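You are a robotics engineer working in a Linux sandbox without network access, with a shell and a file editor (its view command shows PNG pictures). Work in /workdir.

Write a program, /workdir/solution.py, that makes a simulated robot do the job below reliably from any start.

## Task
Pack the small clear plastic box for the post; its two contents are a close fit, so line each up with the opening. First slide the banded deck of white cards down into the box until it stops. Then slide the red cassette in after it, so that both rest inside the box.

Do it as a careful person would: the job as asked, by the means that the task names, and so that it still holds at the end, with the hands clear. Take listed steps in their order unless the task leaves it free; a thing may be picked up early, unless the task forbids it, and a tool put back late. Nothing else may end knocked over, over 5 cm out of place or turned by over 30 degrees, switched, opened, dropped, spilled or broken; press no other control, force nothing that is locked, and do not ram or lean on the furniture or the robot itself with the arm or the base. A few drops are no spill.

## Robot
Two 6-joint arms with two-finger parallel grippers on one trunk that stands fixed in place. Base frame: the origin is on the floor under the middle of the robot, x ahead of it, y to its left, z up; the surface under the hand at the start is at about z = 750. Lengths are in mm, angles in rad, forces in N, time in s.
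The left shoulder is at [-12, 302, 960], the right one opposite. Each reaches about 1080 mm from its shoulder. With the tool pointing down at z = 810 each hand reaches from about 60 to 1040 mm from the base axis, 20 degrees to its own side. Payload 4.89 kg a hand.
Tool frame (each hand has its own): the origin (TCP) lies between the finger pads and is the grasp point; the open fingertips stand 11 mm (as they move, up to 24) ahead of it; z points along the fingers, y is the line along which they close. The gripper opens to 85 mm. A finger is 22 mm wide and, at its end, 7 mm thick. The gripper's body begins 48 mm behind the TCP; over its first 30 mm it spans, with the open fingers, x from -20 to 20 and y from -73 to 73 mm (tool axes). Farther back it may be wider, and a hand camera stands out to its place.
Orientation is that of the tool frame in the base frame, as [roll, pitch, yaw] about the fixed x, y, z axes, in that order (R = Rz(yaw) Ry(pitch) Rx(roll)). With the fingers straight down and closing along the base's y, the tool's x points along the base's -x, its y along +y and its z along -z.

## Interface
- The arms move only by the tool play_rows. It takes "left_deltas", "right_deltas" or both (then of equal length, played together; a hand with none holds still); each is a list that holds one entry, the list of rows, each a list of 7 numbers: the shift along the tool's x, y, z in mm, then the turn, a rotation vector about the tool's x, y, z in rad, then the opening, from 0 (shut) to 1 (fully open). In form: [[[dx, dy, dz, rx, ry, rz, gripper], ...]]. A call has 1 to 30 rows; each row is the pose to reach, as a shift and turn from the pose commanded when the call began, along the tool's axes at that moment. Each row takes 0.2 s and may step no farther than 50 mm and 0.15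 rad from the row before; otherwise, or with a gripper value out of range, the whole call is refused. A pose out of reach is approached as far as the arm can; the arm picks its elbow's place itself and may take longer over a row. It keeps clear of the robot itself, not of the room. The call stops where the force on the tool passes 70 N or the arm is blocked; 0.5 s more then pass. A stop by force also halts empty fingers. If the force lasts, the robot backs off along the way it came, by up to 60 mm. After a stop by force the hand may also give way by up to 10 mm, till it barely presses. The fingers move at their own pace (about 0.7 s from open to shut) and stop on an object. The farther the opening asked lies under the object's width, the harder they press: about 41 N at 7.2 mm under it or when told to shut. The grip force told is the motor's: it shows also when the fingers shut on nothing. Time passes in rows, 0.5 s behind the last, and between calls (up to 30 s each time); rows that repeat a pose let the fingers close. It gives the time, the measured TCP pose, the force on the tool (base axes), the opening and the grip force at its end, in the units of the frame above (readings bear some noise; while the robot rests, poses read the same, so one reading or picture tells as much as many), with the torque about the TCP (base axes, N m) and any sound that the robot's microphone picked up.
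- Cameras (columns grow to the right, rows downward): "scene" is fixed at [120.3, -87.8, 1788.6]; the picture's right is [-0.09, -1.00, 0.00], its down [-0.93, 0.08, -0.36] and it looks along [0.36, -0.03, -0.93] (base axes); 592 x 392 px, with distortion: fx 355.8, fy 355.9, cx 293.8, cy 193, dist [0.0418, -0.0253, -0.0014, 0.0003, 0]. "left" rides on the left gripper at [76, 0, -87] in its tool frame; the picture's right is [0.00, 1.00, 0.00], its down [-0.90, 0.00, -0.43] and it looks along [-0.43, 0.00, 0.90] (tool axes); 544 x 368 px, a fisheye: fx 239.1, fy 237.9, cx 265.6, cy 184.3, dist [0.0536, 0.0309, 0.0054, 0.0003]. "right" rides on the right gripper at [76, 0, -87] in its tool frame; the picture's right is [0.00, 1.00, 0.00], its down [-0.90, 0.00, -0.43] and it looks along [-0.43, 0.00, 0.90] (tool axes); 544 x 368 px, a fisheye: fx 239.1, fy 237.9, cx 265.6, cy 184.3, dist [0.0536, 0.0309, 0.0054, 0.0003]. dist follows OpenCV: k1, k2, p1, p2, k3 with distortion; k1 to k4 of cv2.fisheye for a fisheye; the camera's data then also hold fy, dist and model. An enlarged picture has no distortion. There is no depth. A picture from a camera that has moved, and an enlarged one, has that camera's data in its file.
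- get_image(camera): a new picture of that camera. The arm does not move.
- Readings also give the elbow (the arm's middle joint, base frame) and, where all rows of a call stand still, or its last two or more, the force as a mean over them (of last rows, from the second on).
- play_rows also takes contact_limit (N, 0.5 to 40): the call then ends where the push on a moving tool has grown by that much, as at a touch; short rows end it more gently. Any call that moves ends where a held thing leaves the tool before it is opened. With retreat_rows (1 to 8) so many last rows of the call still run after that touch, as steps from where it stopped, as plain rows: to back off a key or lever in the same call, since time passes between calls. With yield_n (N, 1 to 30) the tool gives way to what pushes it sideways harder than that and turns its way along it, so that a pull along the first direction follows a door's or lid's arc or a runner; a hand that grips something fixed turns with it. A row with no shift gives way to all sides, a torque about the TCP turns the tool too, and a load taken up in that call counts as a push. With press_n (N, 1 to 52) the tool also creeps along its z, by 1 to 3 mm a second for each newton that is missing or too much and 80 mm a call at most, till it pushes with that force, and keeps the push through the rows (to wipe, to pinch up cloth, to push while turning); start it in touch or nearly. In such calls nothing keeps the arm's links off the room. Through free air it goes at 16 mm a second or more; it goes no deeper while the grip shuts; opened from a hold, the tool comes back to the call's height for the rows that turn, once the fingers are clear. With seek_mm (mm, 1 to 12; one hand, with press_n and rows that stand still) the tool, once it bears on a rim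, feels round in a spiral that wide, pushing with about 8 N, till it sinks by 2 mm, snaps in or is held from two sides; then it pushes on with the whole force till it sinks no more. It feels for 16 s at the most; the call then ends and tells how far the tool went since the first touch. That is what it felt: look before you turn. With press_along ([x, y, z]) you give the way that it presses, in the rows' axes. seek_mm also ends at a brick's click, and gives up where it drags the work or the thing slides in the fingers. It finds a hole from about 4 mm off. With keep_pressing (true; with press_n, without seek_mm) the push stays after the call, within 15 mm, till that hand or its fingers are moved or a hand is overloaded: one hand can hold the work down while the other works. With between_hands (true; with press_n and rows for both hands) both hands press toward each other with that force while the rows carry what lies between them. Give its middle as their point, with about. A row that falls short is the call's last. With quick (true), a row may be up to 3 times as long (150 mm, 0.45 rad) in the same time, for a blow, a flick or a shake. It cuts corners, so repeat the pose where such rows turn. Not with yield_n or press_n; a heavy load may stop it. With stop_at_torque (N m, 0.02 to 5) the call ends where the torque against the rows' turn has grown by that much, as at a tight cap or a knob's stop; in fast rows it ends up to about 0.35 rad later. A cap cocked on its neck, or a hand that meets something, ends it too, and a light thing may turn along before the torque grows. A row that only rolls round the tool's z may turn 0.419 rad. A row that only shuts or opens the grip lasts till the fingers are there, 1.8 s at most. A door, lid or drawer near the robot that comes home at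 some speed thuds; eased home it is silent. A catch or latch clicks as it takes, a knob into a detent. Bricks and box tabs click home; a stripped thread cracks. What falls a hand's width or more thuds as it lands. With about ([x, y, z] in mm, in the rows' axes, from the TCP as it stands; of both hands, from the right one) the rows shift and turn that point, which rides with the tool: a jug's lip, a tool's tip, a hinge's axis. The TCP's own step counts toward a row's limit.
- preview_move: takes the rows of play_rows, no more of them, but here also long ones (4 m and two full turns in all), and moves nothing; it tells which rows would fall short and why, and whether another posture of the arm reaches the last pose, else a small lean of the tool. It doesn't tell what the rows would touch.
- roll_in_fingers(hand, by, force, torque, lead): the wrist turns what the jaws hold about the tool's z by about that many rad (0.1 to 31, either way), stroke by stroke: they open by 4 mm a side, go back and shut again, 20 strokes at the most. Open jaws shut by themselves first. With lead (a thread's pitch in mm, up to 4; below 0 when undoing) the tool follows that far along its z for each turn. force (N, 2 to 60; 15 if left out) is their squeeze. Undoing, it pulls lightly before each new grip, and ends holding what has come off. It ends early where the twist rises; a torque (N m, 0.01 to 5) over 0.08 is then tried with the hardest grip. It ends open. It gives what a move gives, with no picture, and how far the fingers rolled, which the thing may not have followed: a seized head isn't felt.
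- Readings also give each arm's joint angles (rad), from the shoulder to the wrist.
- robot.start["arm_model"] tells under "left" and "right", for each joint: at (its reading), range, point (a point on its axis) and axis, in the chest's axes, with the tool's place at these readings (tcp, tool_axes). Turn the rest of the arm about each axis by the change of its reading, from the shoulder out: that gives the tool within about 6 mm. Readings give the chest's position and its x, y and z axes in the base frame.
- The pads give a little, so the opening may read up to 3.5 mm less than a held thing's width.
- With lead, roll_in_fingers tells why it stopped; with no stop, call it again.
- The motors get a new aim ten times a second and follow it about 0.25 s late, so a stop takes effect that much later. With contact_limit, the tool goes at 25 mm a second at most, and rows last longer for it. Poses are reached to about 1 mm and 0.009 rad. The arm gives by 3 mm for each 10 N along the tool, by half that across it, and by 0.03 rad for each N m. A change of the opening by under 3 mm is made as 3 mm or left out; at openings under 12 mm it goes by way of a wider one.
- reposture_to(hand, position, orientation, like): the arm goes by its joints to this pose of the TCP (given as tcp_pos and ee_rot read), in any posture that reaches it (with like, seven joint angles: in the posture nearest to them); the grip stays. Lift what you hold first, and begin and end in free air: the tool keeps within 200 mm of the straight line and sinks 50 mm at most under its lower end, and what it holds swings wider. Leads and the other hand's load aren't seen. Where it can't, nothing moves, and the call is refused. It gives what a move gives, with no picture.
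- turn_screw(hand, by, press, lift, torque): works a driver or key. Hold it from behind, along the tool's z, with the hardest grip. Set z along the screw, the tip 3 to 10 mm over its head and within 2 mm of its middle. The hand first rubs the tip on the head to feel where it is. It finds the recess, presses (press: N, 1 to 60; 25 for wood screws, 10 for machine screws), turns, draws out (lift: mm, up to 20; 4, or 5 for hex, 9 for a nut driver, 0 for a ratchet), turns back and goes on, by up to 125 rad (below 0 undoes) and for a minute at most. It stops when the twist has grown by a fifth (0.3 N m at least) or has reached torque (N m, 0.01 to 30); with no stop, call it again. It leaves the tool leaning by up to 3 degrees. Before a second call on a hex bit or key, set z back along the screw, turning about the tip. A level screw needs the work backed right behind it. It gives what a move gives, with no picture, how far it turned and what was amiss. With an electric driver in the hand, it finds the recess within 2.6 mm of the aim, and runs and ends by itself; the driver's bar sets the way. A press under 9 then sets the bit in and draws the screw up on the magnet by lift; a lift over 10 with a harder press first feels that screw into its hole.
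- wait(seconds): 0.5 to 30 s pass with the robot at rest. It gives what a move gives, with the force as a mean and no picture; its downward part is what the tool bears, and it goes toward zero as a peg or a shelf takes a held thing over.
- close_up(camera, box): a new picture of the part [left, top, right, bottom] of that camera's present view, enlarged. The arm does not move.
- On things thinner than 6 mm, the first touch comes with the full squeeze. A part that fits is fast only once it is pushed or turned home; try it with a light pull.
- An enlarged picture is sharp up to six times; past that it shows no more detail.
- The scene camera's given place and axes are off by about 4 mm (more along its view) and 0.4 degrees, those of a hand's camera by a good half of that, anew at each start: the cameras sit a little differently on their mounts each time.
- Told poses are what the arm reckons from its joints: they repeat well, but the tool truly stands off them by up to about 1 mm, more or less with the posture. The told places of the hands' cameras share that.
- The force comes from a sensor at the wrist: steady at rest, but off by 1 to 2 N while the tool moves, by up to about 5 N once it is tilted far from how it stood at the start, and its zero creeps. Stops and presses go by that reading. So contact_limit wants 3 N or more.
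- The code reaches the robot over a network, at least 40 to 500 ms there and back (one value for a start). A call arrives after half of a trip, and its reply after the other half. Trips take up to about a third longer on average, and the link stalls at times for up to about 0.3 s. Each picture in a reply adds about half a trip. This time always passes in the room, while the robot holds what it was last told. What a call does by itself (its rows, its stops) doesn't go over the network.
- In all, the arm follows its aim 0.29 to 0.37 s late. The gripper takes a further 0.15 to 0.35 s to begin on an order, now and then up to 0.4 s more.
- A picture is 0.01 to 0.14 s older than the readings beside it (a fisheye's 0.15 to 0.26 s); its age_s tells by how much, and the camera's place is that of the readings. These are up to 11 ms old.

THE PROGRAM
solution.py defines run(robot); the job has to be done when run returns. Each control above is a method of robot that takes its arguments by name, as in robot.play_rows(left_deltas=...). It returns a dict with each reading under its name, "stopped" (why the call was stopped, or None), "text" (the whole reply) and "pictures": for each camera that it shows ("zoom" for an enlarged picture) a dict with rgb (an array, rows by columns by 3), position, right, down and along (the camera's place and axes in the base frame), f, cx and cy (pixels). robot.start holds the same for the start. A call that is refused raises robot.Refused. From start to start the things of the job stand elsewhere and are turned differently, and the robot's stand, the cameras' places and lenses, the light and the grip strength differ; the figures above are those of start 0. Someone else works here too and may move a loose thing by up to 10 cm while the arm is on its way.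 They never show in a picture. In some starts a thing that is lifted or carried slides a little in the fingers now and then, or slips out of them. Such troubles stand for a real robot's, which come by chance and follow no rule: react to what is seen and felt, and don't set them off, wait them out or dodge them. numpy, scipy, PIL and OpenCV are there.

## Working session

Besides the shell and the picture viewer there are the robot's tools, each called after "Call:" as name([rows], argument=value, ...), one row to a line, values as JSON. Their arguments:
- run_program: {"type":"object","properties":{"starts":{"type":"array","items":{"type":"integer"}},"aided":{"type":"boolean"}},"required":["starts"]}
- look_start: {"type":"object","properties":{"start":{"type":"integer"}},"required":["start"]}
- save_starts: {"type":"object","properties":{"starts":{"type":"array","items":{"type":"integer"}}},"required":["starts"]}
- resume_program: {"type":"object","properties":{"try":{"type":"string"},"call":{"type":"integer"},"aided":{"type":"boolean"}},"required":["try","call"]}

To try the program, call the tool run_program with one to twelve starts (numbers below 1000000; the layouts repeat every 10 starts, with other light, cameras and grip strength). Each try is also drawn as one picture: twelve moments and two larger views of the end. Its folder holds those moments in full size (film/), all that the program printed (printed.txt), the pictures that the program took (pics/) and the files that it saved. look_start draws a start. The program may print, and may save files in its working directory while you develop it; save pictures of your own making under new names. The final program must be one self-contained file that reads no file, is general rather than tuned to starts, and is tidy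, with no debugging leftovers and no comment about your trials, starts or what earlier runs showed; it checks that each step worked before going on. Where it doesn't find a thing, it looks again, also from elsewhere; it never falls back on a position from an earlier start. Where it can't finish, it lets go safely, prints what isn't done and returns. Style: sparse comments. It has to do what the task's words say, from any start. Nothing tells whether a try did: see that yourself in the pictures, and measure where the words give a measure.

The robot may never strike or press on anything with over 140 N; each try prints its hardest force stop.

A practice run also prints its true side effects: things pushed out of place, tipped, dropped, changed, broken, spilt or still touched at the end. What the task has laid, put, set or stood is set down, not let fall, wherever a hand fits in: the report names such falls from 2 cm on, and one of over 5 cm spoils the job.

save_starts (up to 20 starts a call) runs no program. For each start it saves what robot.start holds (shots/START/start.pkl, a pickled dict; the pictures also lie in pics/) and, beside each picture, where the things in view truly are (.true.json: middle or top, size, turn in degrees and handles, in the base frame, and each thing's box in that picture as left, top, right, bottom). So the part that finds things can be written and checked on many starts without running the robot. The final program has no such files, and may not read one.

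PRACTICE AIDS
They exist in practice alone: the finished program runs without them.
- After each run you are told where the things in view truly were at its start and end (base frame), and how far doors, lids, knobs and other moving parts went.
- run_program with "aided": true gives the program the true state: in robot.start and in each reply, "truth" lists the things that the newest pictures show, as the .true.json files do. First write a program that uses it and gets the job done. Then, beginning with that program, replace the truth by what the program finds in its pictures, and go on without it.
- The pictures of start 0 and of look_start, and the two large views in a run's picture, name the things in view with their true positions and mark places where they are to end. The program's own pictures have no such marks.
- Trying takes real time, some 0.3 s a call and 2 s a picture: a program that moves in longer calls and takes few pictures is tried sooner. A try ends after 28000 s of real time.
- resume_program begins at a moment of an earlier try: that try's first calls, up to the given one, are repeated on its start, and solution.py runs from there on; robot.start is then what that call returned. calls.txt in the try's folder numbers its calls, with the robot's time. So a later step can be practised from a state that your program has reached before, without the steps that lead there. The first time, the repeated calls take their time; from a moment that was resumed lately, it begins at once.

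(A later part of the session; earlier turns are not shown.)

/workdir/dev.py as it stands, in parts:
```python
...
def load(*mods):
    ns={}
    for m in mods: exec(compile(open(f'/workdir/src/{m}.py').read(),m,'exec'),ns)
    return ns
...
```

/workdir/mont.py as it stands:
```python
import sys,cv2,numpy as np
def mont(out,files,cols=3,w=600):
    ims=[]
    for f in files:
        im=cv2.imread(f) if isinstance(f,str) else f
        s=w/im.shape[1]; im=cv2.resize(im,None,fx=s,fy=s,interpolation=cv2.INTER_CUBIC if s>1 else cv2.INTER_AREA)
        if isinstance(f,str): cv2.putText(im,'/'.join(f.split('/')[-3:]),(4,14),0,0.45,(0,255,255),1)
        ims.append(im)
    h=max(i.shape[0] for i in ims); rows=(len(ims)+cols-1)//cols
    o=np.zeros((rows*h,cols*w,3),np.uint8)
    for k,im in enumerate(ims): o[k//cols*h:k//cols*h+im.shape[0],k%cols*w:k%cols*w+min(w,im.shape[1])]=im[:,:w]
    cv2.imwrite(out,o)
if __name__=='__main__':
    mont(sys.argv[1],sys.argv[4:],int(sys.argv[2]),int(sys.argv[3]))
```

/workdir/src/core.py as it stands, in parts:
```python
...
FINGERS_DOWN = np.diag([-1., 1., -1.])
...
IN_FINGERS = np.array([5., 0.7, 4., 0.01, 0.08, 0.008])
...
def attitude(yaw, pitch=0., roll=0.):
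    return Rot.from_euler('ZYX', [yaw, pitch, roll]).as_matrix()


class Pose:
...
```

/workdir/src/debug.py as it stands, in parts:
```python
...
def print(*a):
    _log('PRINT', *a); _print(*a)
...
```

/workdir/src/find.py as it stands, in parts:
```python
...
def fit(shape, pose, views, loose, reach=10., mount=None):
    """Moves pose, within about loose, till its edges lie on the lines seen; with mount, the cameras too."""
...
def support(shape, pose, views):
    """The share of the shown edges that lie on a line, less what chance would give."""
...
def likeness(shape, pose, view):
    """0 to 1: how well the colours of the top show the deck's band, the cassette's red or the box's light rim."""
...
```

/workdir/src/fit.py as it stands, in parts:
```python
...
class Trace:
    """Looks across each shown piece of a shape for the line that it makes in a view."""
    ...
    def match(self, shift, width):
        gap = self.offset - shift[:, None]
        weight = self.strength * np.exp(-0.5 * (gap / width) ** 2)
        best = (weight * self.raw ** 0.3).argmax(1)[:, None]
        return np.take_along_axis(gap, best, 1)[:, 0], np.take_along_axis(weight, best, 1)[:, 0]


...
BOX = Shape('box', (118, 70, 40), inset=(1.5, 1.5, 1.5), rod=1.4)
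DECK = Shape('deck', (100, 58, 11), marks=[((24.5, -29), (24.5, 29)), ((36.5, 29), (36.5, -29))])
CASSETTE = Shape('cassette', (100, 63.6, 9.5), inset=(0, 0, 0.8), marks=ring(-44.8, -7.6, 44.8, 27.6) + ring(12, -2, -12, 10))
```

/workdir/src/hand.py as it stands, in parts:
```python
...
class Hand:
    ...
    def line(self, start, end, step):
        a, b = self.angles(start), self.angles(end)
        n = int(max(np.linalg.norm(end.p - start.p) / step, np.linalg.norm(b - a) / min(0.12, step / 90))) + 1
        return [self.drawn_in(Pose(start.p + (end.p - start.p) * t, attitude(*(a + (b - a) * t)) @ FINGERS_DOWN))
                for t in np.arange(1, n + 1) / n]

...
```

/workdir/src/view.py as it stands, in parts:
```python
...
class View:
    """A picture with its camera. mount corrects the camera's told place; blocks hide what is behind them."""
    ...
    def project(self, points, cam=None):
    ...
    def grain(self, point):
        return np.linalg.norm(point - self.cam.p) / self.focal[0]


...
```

```bash
cd /workdir && cat > pk.py <<'E'
import glob,json,cv2,numpy as np
def pics(run):
    calls=[int(l.split()[0]) for l in open(run+'/calls.txt') if 'close_up' in l]
    return dict(zip(calls,sorted(glob.glob(run+'/pics/*zoom.png'))))
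def pic(f):
    j=json.load(open(f[:-4]+'.json')); j['rgb']=cv2.imread(f)[...,::-1].copy(); return j
E
python3 -c "
from pk import *; from mont import mont
p=pics('runs/010_start40'); print(len(p))
mont('/tmp/a.png',[p[c] for c in (38,41,44,190,192,198)],3,620)
print(open(p[41][:-4]+'.json').read()[:600])
"
```

```text
89
{"position": [724.4, -455.2, 985.0], "right": [-0.9396, 0.3423, -0.0023], "down": [0.3055, 0.8417, 0.4452], "along": [0.1544, 0.4177, -0.8954], "f": 543.1, "cx": 285.0, "cy": 191.5, "age_s": 0.234}
```

View /tmp/a.png

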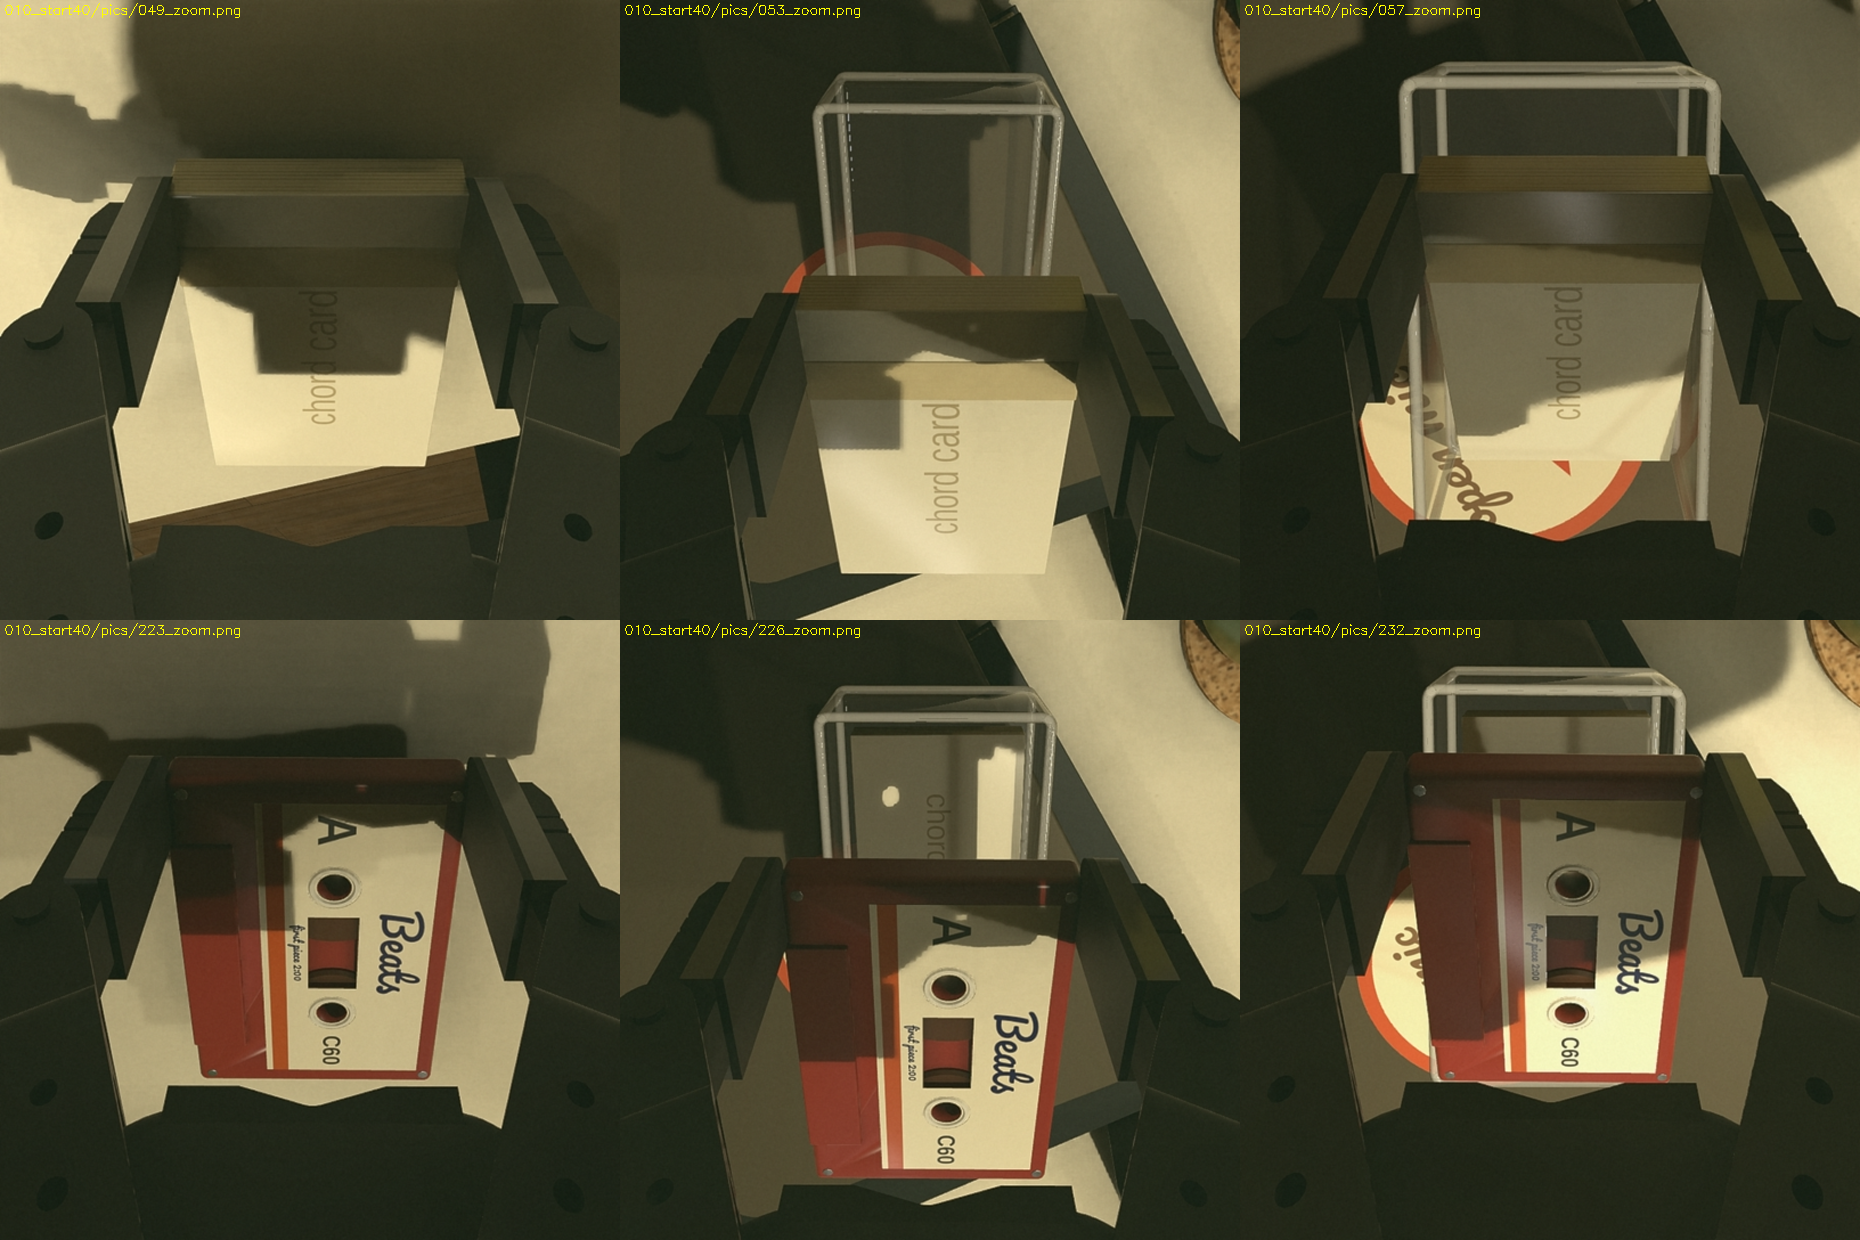

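```bash
cd /workdir && cat > dev.py <<'E'
import pickle,glob,sys,cv2,numpy as np,json,time
from mont import mont
np.set_printoptions(precision=2,suppress=True,linewidth=170)
for m in ('core','view','fit','find','hand','job'):
    exec(compile(open(f'/workdir/src/{m}.py').read(),m,'exec'),globals())
def P(x,y,z,a=0,b=0,c=0): return Pose([x,y,z],attitude(*np.radians([a,b,c])))
def S(p):
    if p is None: return 'None'
    return '(%.1f %.1f %.1f | %.1f %.1f %.1f)' % (*p.p, *np.degrees(Rot.from_matrix(p.R if p.R[2, 2] > 0 else p.R @ FINGERS_DOWN).as_euler('ZYX')))
def draw(view,items,gain=1.):
    im=np.clip((np.exp(view.log)-10)**0.7*5.2*gain,0,255).astype(np.uint8)[...,::-1].copy(); k=2
    im=cv2.resize(im,None,fx=k,fy=k,interpolation=cv2.INTER_CUBIC)
    for shape,pose in items:
        t=Trace(view,shape,pose,9.)
        if not len(t.index): continue
        w=t.match(np.zeros(len(t.index)),0.6+0.6*view.grain(pose.p))[1]
        al=shape.along[t.index]@pose.R.T
        for p,a,x in zip(pose(t.points),al,w):
            u=(view.project(np.array([p-2.5*a,p+2.5*a]))+0.5)*k-0.5
            cv2.line(im,tuple((u[0]*16).astype(int)),tuple((u[1]*16).astype(int)),(0,int(255*x),int(255*(1-x))),1,cv2.LINE_AA,4)
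    return im
E
cat > t1.py <<'E'
from dev import *; from pk import *
p=pics('runs/010_start40'); mount=np.r_[0.81,-0.09,-2.98,np.radians([0.13,0.02,-0.13])]
st=cv2.imread('runs/010_start40/pics/000_right.png')[...,::-1].reshape(-1,3); black=0.9*np.percentile(st[st.min(1)>3],2,axis=0); print(black)
ims=[]
for c,shape,pose in ((38,DECK,P(342.3,56.7,766.2,-23.6,-0.1,-0.6)),(41,DECK,P(765.4,-345.4,875.3,-109.9,-7.3,0)),(44,DECK,P(763.4,-353.1,814,-110.3,-25.9,0.1)),(190,CASSETTE,P(431.4,-416,765.2,28.9,-0.1,-0.2)),(192,CASSETTE,P(764.0,-344.9,871.6,67.7,3.3,-0.7)),(198,CASSETTE,P(759.0,-354.1,840.7,68.2,14.8,-0.2))):
    d=pic(p[c]); v=View(d,black,mount)
    f=fit(shape,pose,[v],IN_FINGERS,reach=7.)
    print(c,S(pose),S(f),'sup %.2f %.2f like %.2f %.2f'%(support(shape,pose,[v]),support(shape,f,[v]),likeness(shape,pose,v),likeness(shape,f,v)))
    ims.append(draw(v,[(shape,f)]+([(BOX,P(758.5,-355.6,802.6,68.1))] if c>191 else [])))
mont('/tmp/a.png',ims,3,660)
E
python3 t1.py
```

```text
[30.6 36.  22.5]
38 (342.3 56.7 766.2 | -23.6 -0.1 -0.6) (342.2 56.7 766.2 | -23.6 -0.1 -0.7) sup 0.78 0.78 like 1.00 1.00
41 (765.4 -345.4 875.3 | -109.9 -7.3 0.0) (764.6 -344.9 875.2 | -109.9 -7.4 -0.0) sup 0.57 0.80 like 0.00 0.00
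44 (763.4 -353.1 814.0 | -110.3 -25.9 0.1) (762.6 -352.8 812.9 | -110.3 -26.0 -0.1) sup 0.60 0.73 like 0.00 0.00
190 (431.4 -416.0 765.2 | 28.9 -0.1 -0.2) (431.4 -415.7 765.8 | 28.7 0.6 -0.4) sup 0.62 0.66 like 0.44 0.44
192 (764.0 -344.9 871.6 | 67.7 3.3 -0.7) (763.8 -345.4 871.3 | 67.7 4.7 -0.8) sup 0.66 0.72 like 0.80 1.00
198 (759.0 -354.1 840.7 | 68.2 14.8 -0.2) (758.8 -354.5 840.6 | 68.2 15.6 -0.5) sup 0.66 0.70 like 0.88 1.00/workdir/dev.py:11: RuntimeWarning: invalid value encountered in power
  im=np.clip((np.exp(view.log)-10)**0.7*5.2*gain,0,255).astype(np.uint8)[...,::-1].copy(); k=2
/workdir/dev.py:11: RuntimeWarning: invalid value encountered in cast
  im=np.clip((np.exp(view.log)-10)**0.7*5.2*gain,0,255).astype(np.uint8)[...,::-1].copy(); k=2
```

View /tmp/a.png

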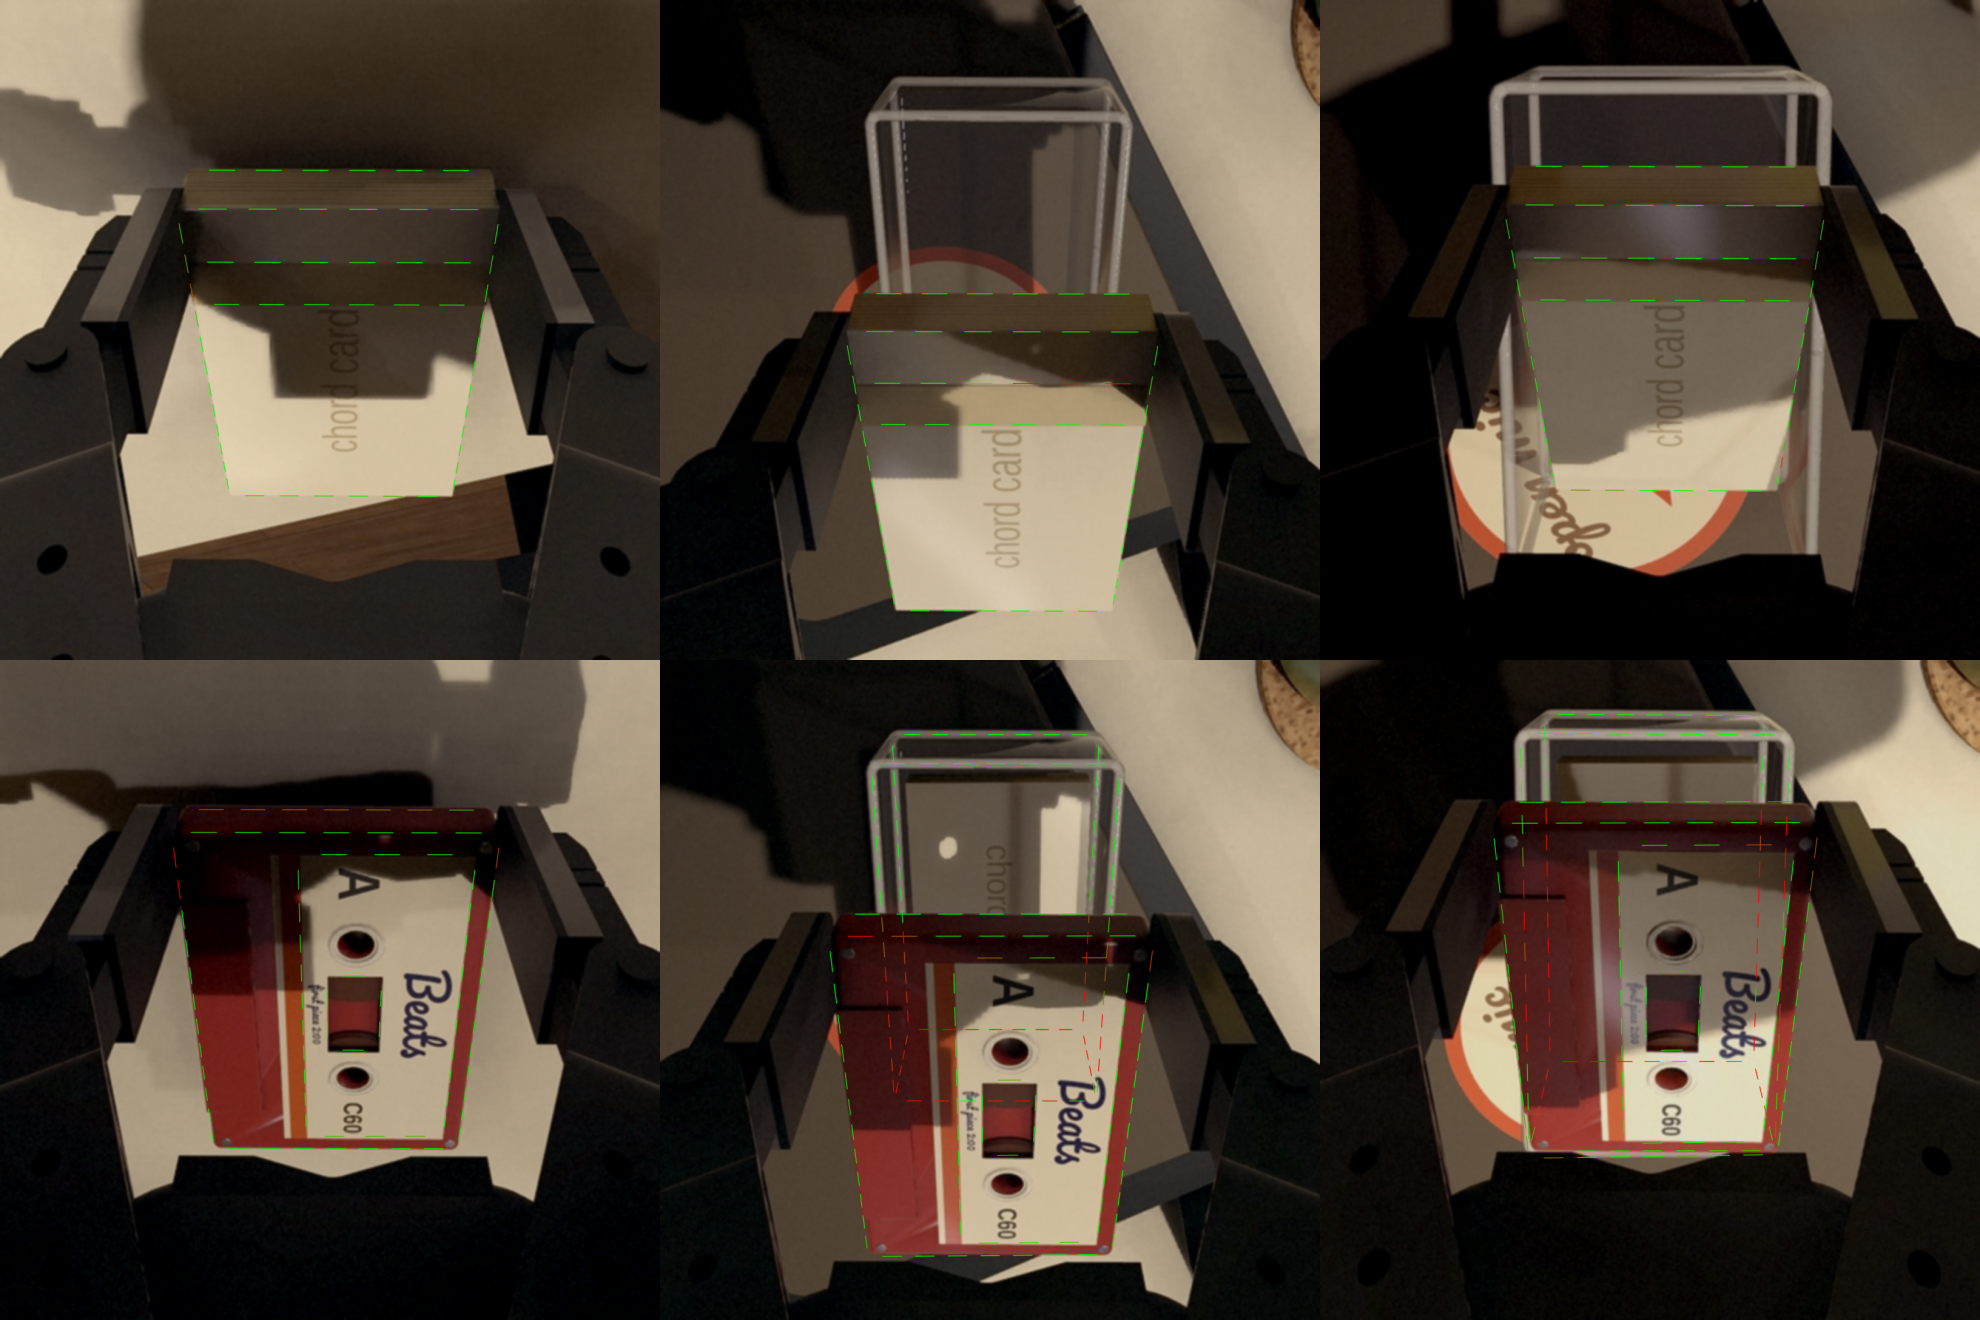

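```bash
cd /workdir && ls shots; python3 - <<'E'
import json,glob
for s in range(10):
    seen={}
    for f in glob.glob(f'shots/{s}/**/*.true.json',recursive=True):
        d=json.load(open(f)); d=d if isinstance(d,list) else d.get('things',d)
        for t in d:
            if any(k in t['name'] for k in ('deck','cassette','box')): seen[t['name']+str('top' in t)]=(t.get('centre',t.get('top')),t.get('yaw'))
    print(s,seen)
E
cat runs/010_start40/printed.txt; ls runs/009_start20; python3 -c "
import pickle
d=pickle.load(open('runs/009_start20/data.pkl','rb'))
from scipy.spatial.transform import Rotation as R; import numpy as np
for x in d: print(x['tag'],x['cam'],np.round(x['p']) if x.get('p') is not None else '',np.round(np.degrees(R.from_matrix(x['R']@np.diag([-1,1,-1])).as_euler('ZYX'))) if x.get('R') is not None else '', x['pic']['rgb'].shape)
"
```

```text
0
1
2
3
4
5
6
7
8
9
0 {'banded card deckFalse': ([343.0, 55.0, 755.0], -24.0), 'clear card boxTrue': ([762.0, -358.0, 784.0], -110.0), 'cassetteFalse': ([430.0, -417.0, 755.0], 29.0)}
1 {'banded card deckFalse': ([401.0, -9.0, 755.0], 87.0), 'clear card boxTrue': ([812.0, -358.0, 784.0], -110.0), 'cassetteFalse': ([421.0, -342.0, 755.0], -15.0)}
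2 {'banded card deckFalse': ([434.0, 69.0, 755.0], -168.0), 'clear card boxTrue': ([812.0, -408.0, 784.0], -110.0), 'cassetteFalse': ([338.0, -109.0, 755.0], 108.0)}
3 {'banded card deckFalse': ([340.0, -46.0, 755.0], 58.0), 'clear card boxTrue': ([762.0, -358.0, 784.0], -110.0), 'cassetteFalse': ([489.0, -179.0, 755.0], -112.0)}
4 {'banded card deckFalse': ([467.0, -94.0, 755.0], 167.0), 'clear card boxTrue': ([762.0, -358.0, 784.0], -110.0), 'cassetteFalse': ([344.0, -490.0, 755.0], -93.0)}
5 {'banded card deckFalse': ([783.0, 128.0, 755.0], 2.0), 'clear card boxTrue': ([1062.0, -358.0, 784.0], -110.0), 'cassetteFalse': ([619.0, -390.0, 755.0], -66.0)}
6 {'banded card deckFalse': ([368.0, -13.0, 755.0], 122.0), 'clear card boxTrue': ([762.0, -358.0, 784.0], -110.0), 'cassetteFalse': ([349.0, -461.0, 755.0], 22.0)}
7 {'banded card deckFalse': ([481.0, 75.0, 755.0], -107.0), 'clear card boxTrue': ([812.0, -358.0, 784.0], -110.0), 'cassetteFalse': ([437.0, -345.0, 755.0], -175.0)}
8 {'banded card deckFalse': ([379.0, 109.0, 755.0], -113.0), 'clear card boxTrue': ([762.0, -358.0, 784.0], -110.0), 'cassetteFalse': ([305.0, -88.0, 755.0], 21.0)}
9 {'banded card deckFalse': ([461.0, -57.0, 755.0], 66.0), 'clear card boxTrue': ([762.0, -358.0, 784.0], -110.0), 'cassetteFalse': ([295.0, -296.0, 755.0], -2.0)}
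the deck keeps meeting the rim
the fingers met something beside the deck
the fingers met something beside the deck
the fingers met something beside the deck
the fingers missed the deck
the fingers missed the deck
the cassette keeps meeting the rim
calls.txt
data.pkl
film
film.png
pics
printed.txt
solution.py
scene scene [ 429. -330. 1080.] [-0.  0. -0.] (392, 592, 3)
survey left [ 429. -330. 1080.] [-0.  0. -0.] (368, 544, 3)
survey right [ 429. -330. 1080.] [-0.  0. -0.] (368, 544, 3)
tile scene [ 429. -330. 1080.] [-0.  0. -0.] (393, 592, 3)
tile scene [ 429. -330. 1080.] [-0.  0. -0.] (393, 592, 3)
tile scene [ 429. -330. 1080.] [-0.  0. -0.] (393, 592, 3)
tile scene [ 429. -330. 1080.] [-0.  0. -0.] (393, 592, 3)
htile right [ 429. -330. 1080.] [-0.  0. -0.] (544, 544, 3)
htile right [ 429. -330. 1080.] [-0.  0. -0.] (544, 544, 3)
scenebox scene [ 429. -330. 1080.] [-0.  0. -0.] (393, 592, 3)
box right [ 763. -358.  877.] [-110.    0.    0.] (544, 544, 3)
box right [ 761. -358.  876.] [-20.   0.   0.] (544, 544, 3)
box right [ 763. -358.  876.] [70.  0.  0.] (544, 544, 3)
box right [ 775. -320.  871.] [70. 24. -0.] (544, 544, 3)
box right [ 754. -382.  881.] [70. 24.  0.] (544, 544, 3)
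box right [ 762. -358.  951.] [70.  0. -0.] (544, 544, 3)
banded card deck right [343.  55. 900.] [ 5. -0.  0.] (544, 544, 3)
banded card deck right [343.  55. 830.] [-24.   0.  -0.] (544, 544, 3)
banded card deck right [401.  75. 795.] [-25.   0.   0.] (544, 544, 3)
cassette right [ 430. -416.  901.] [-122.   -0.    0.] (544, 544, 3)
cassette right [ 431. -416.  830.] [-151.    0.   -0.] (544, 544, 3)
cassette right [ 465. -398.  795.] [-151.    0.    0.] (544, 544, 3)
fingers right [ 465. -398.  895.] [-151.    0.    0.] (544, 544, 3)
fingers right [ 465. -398.  895.] [-151.    0.    0.] (544, 544, 3)
```

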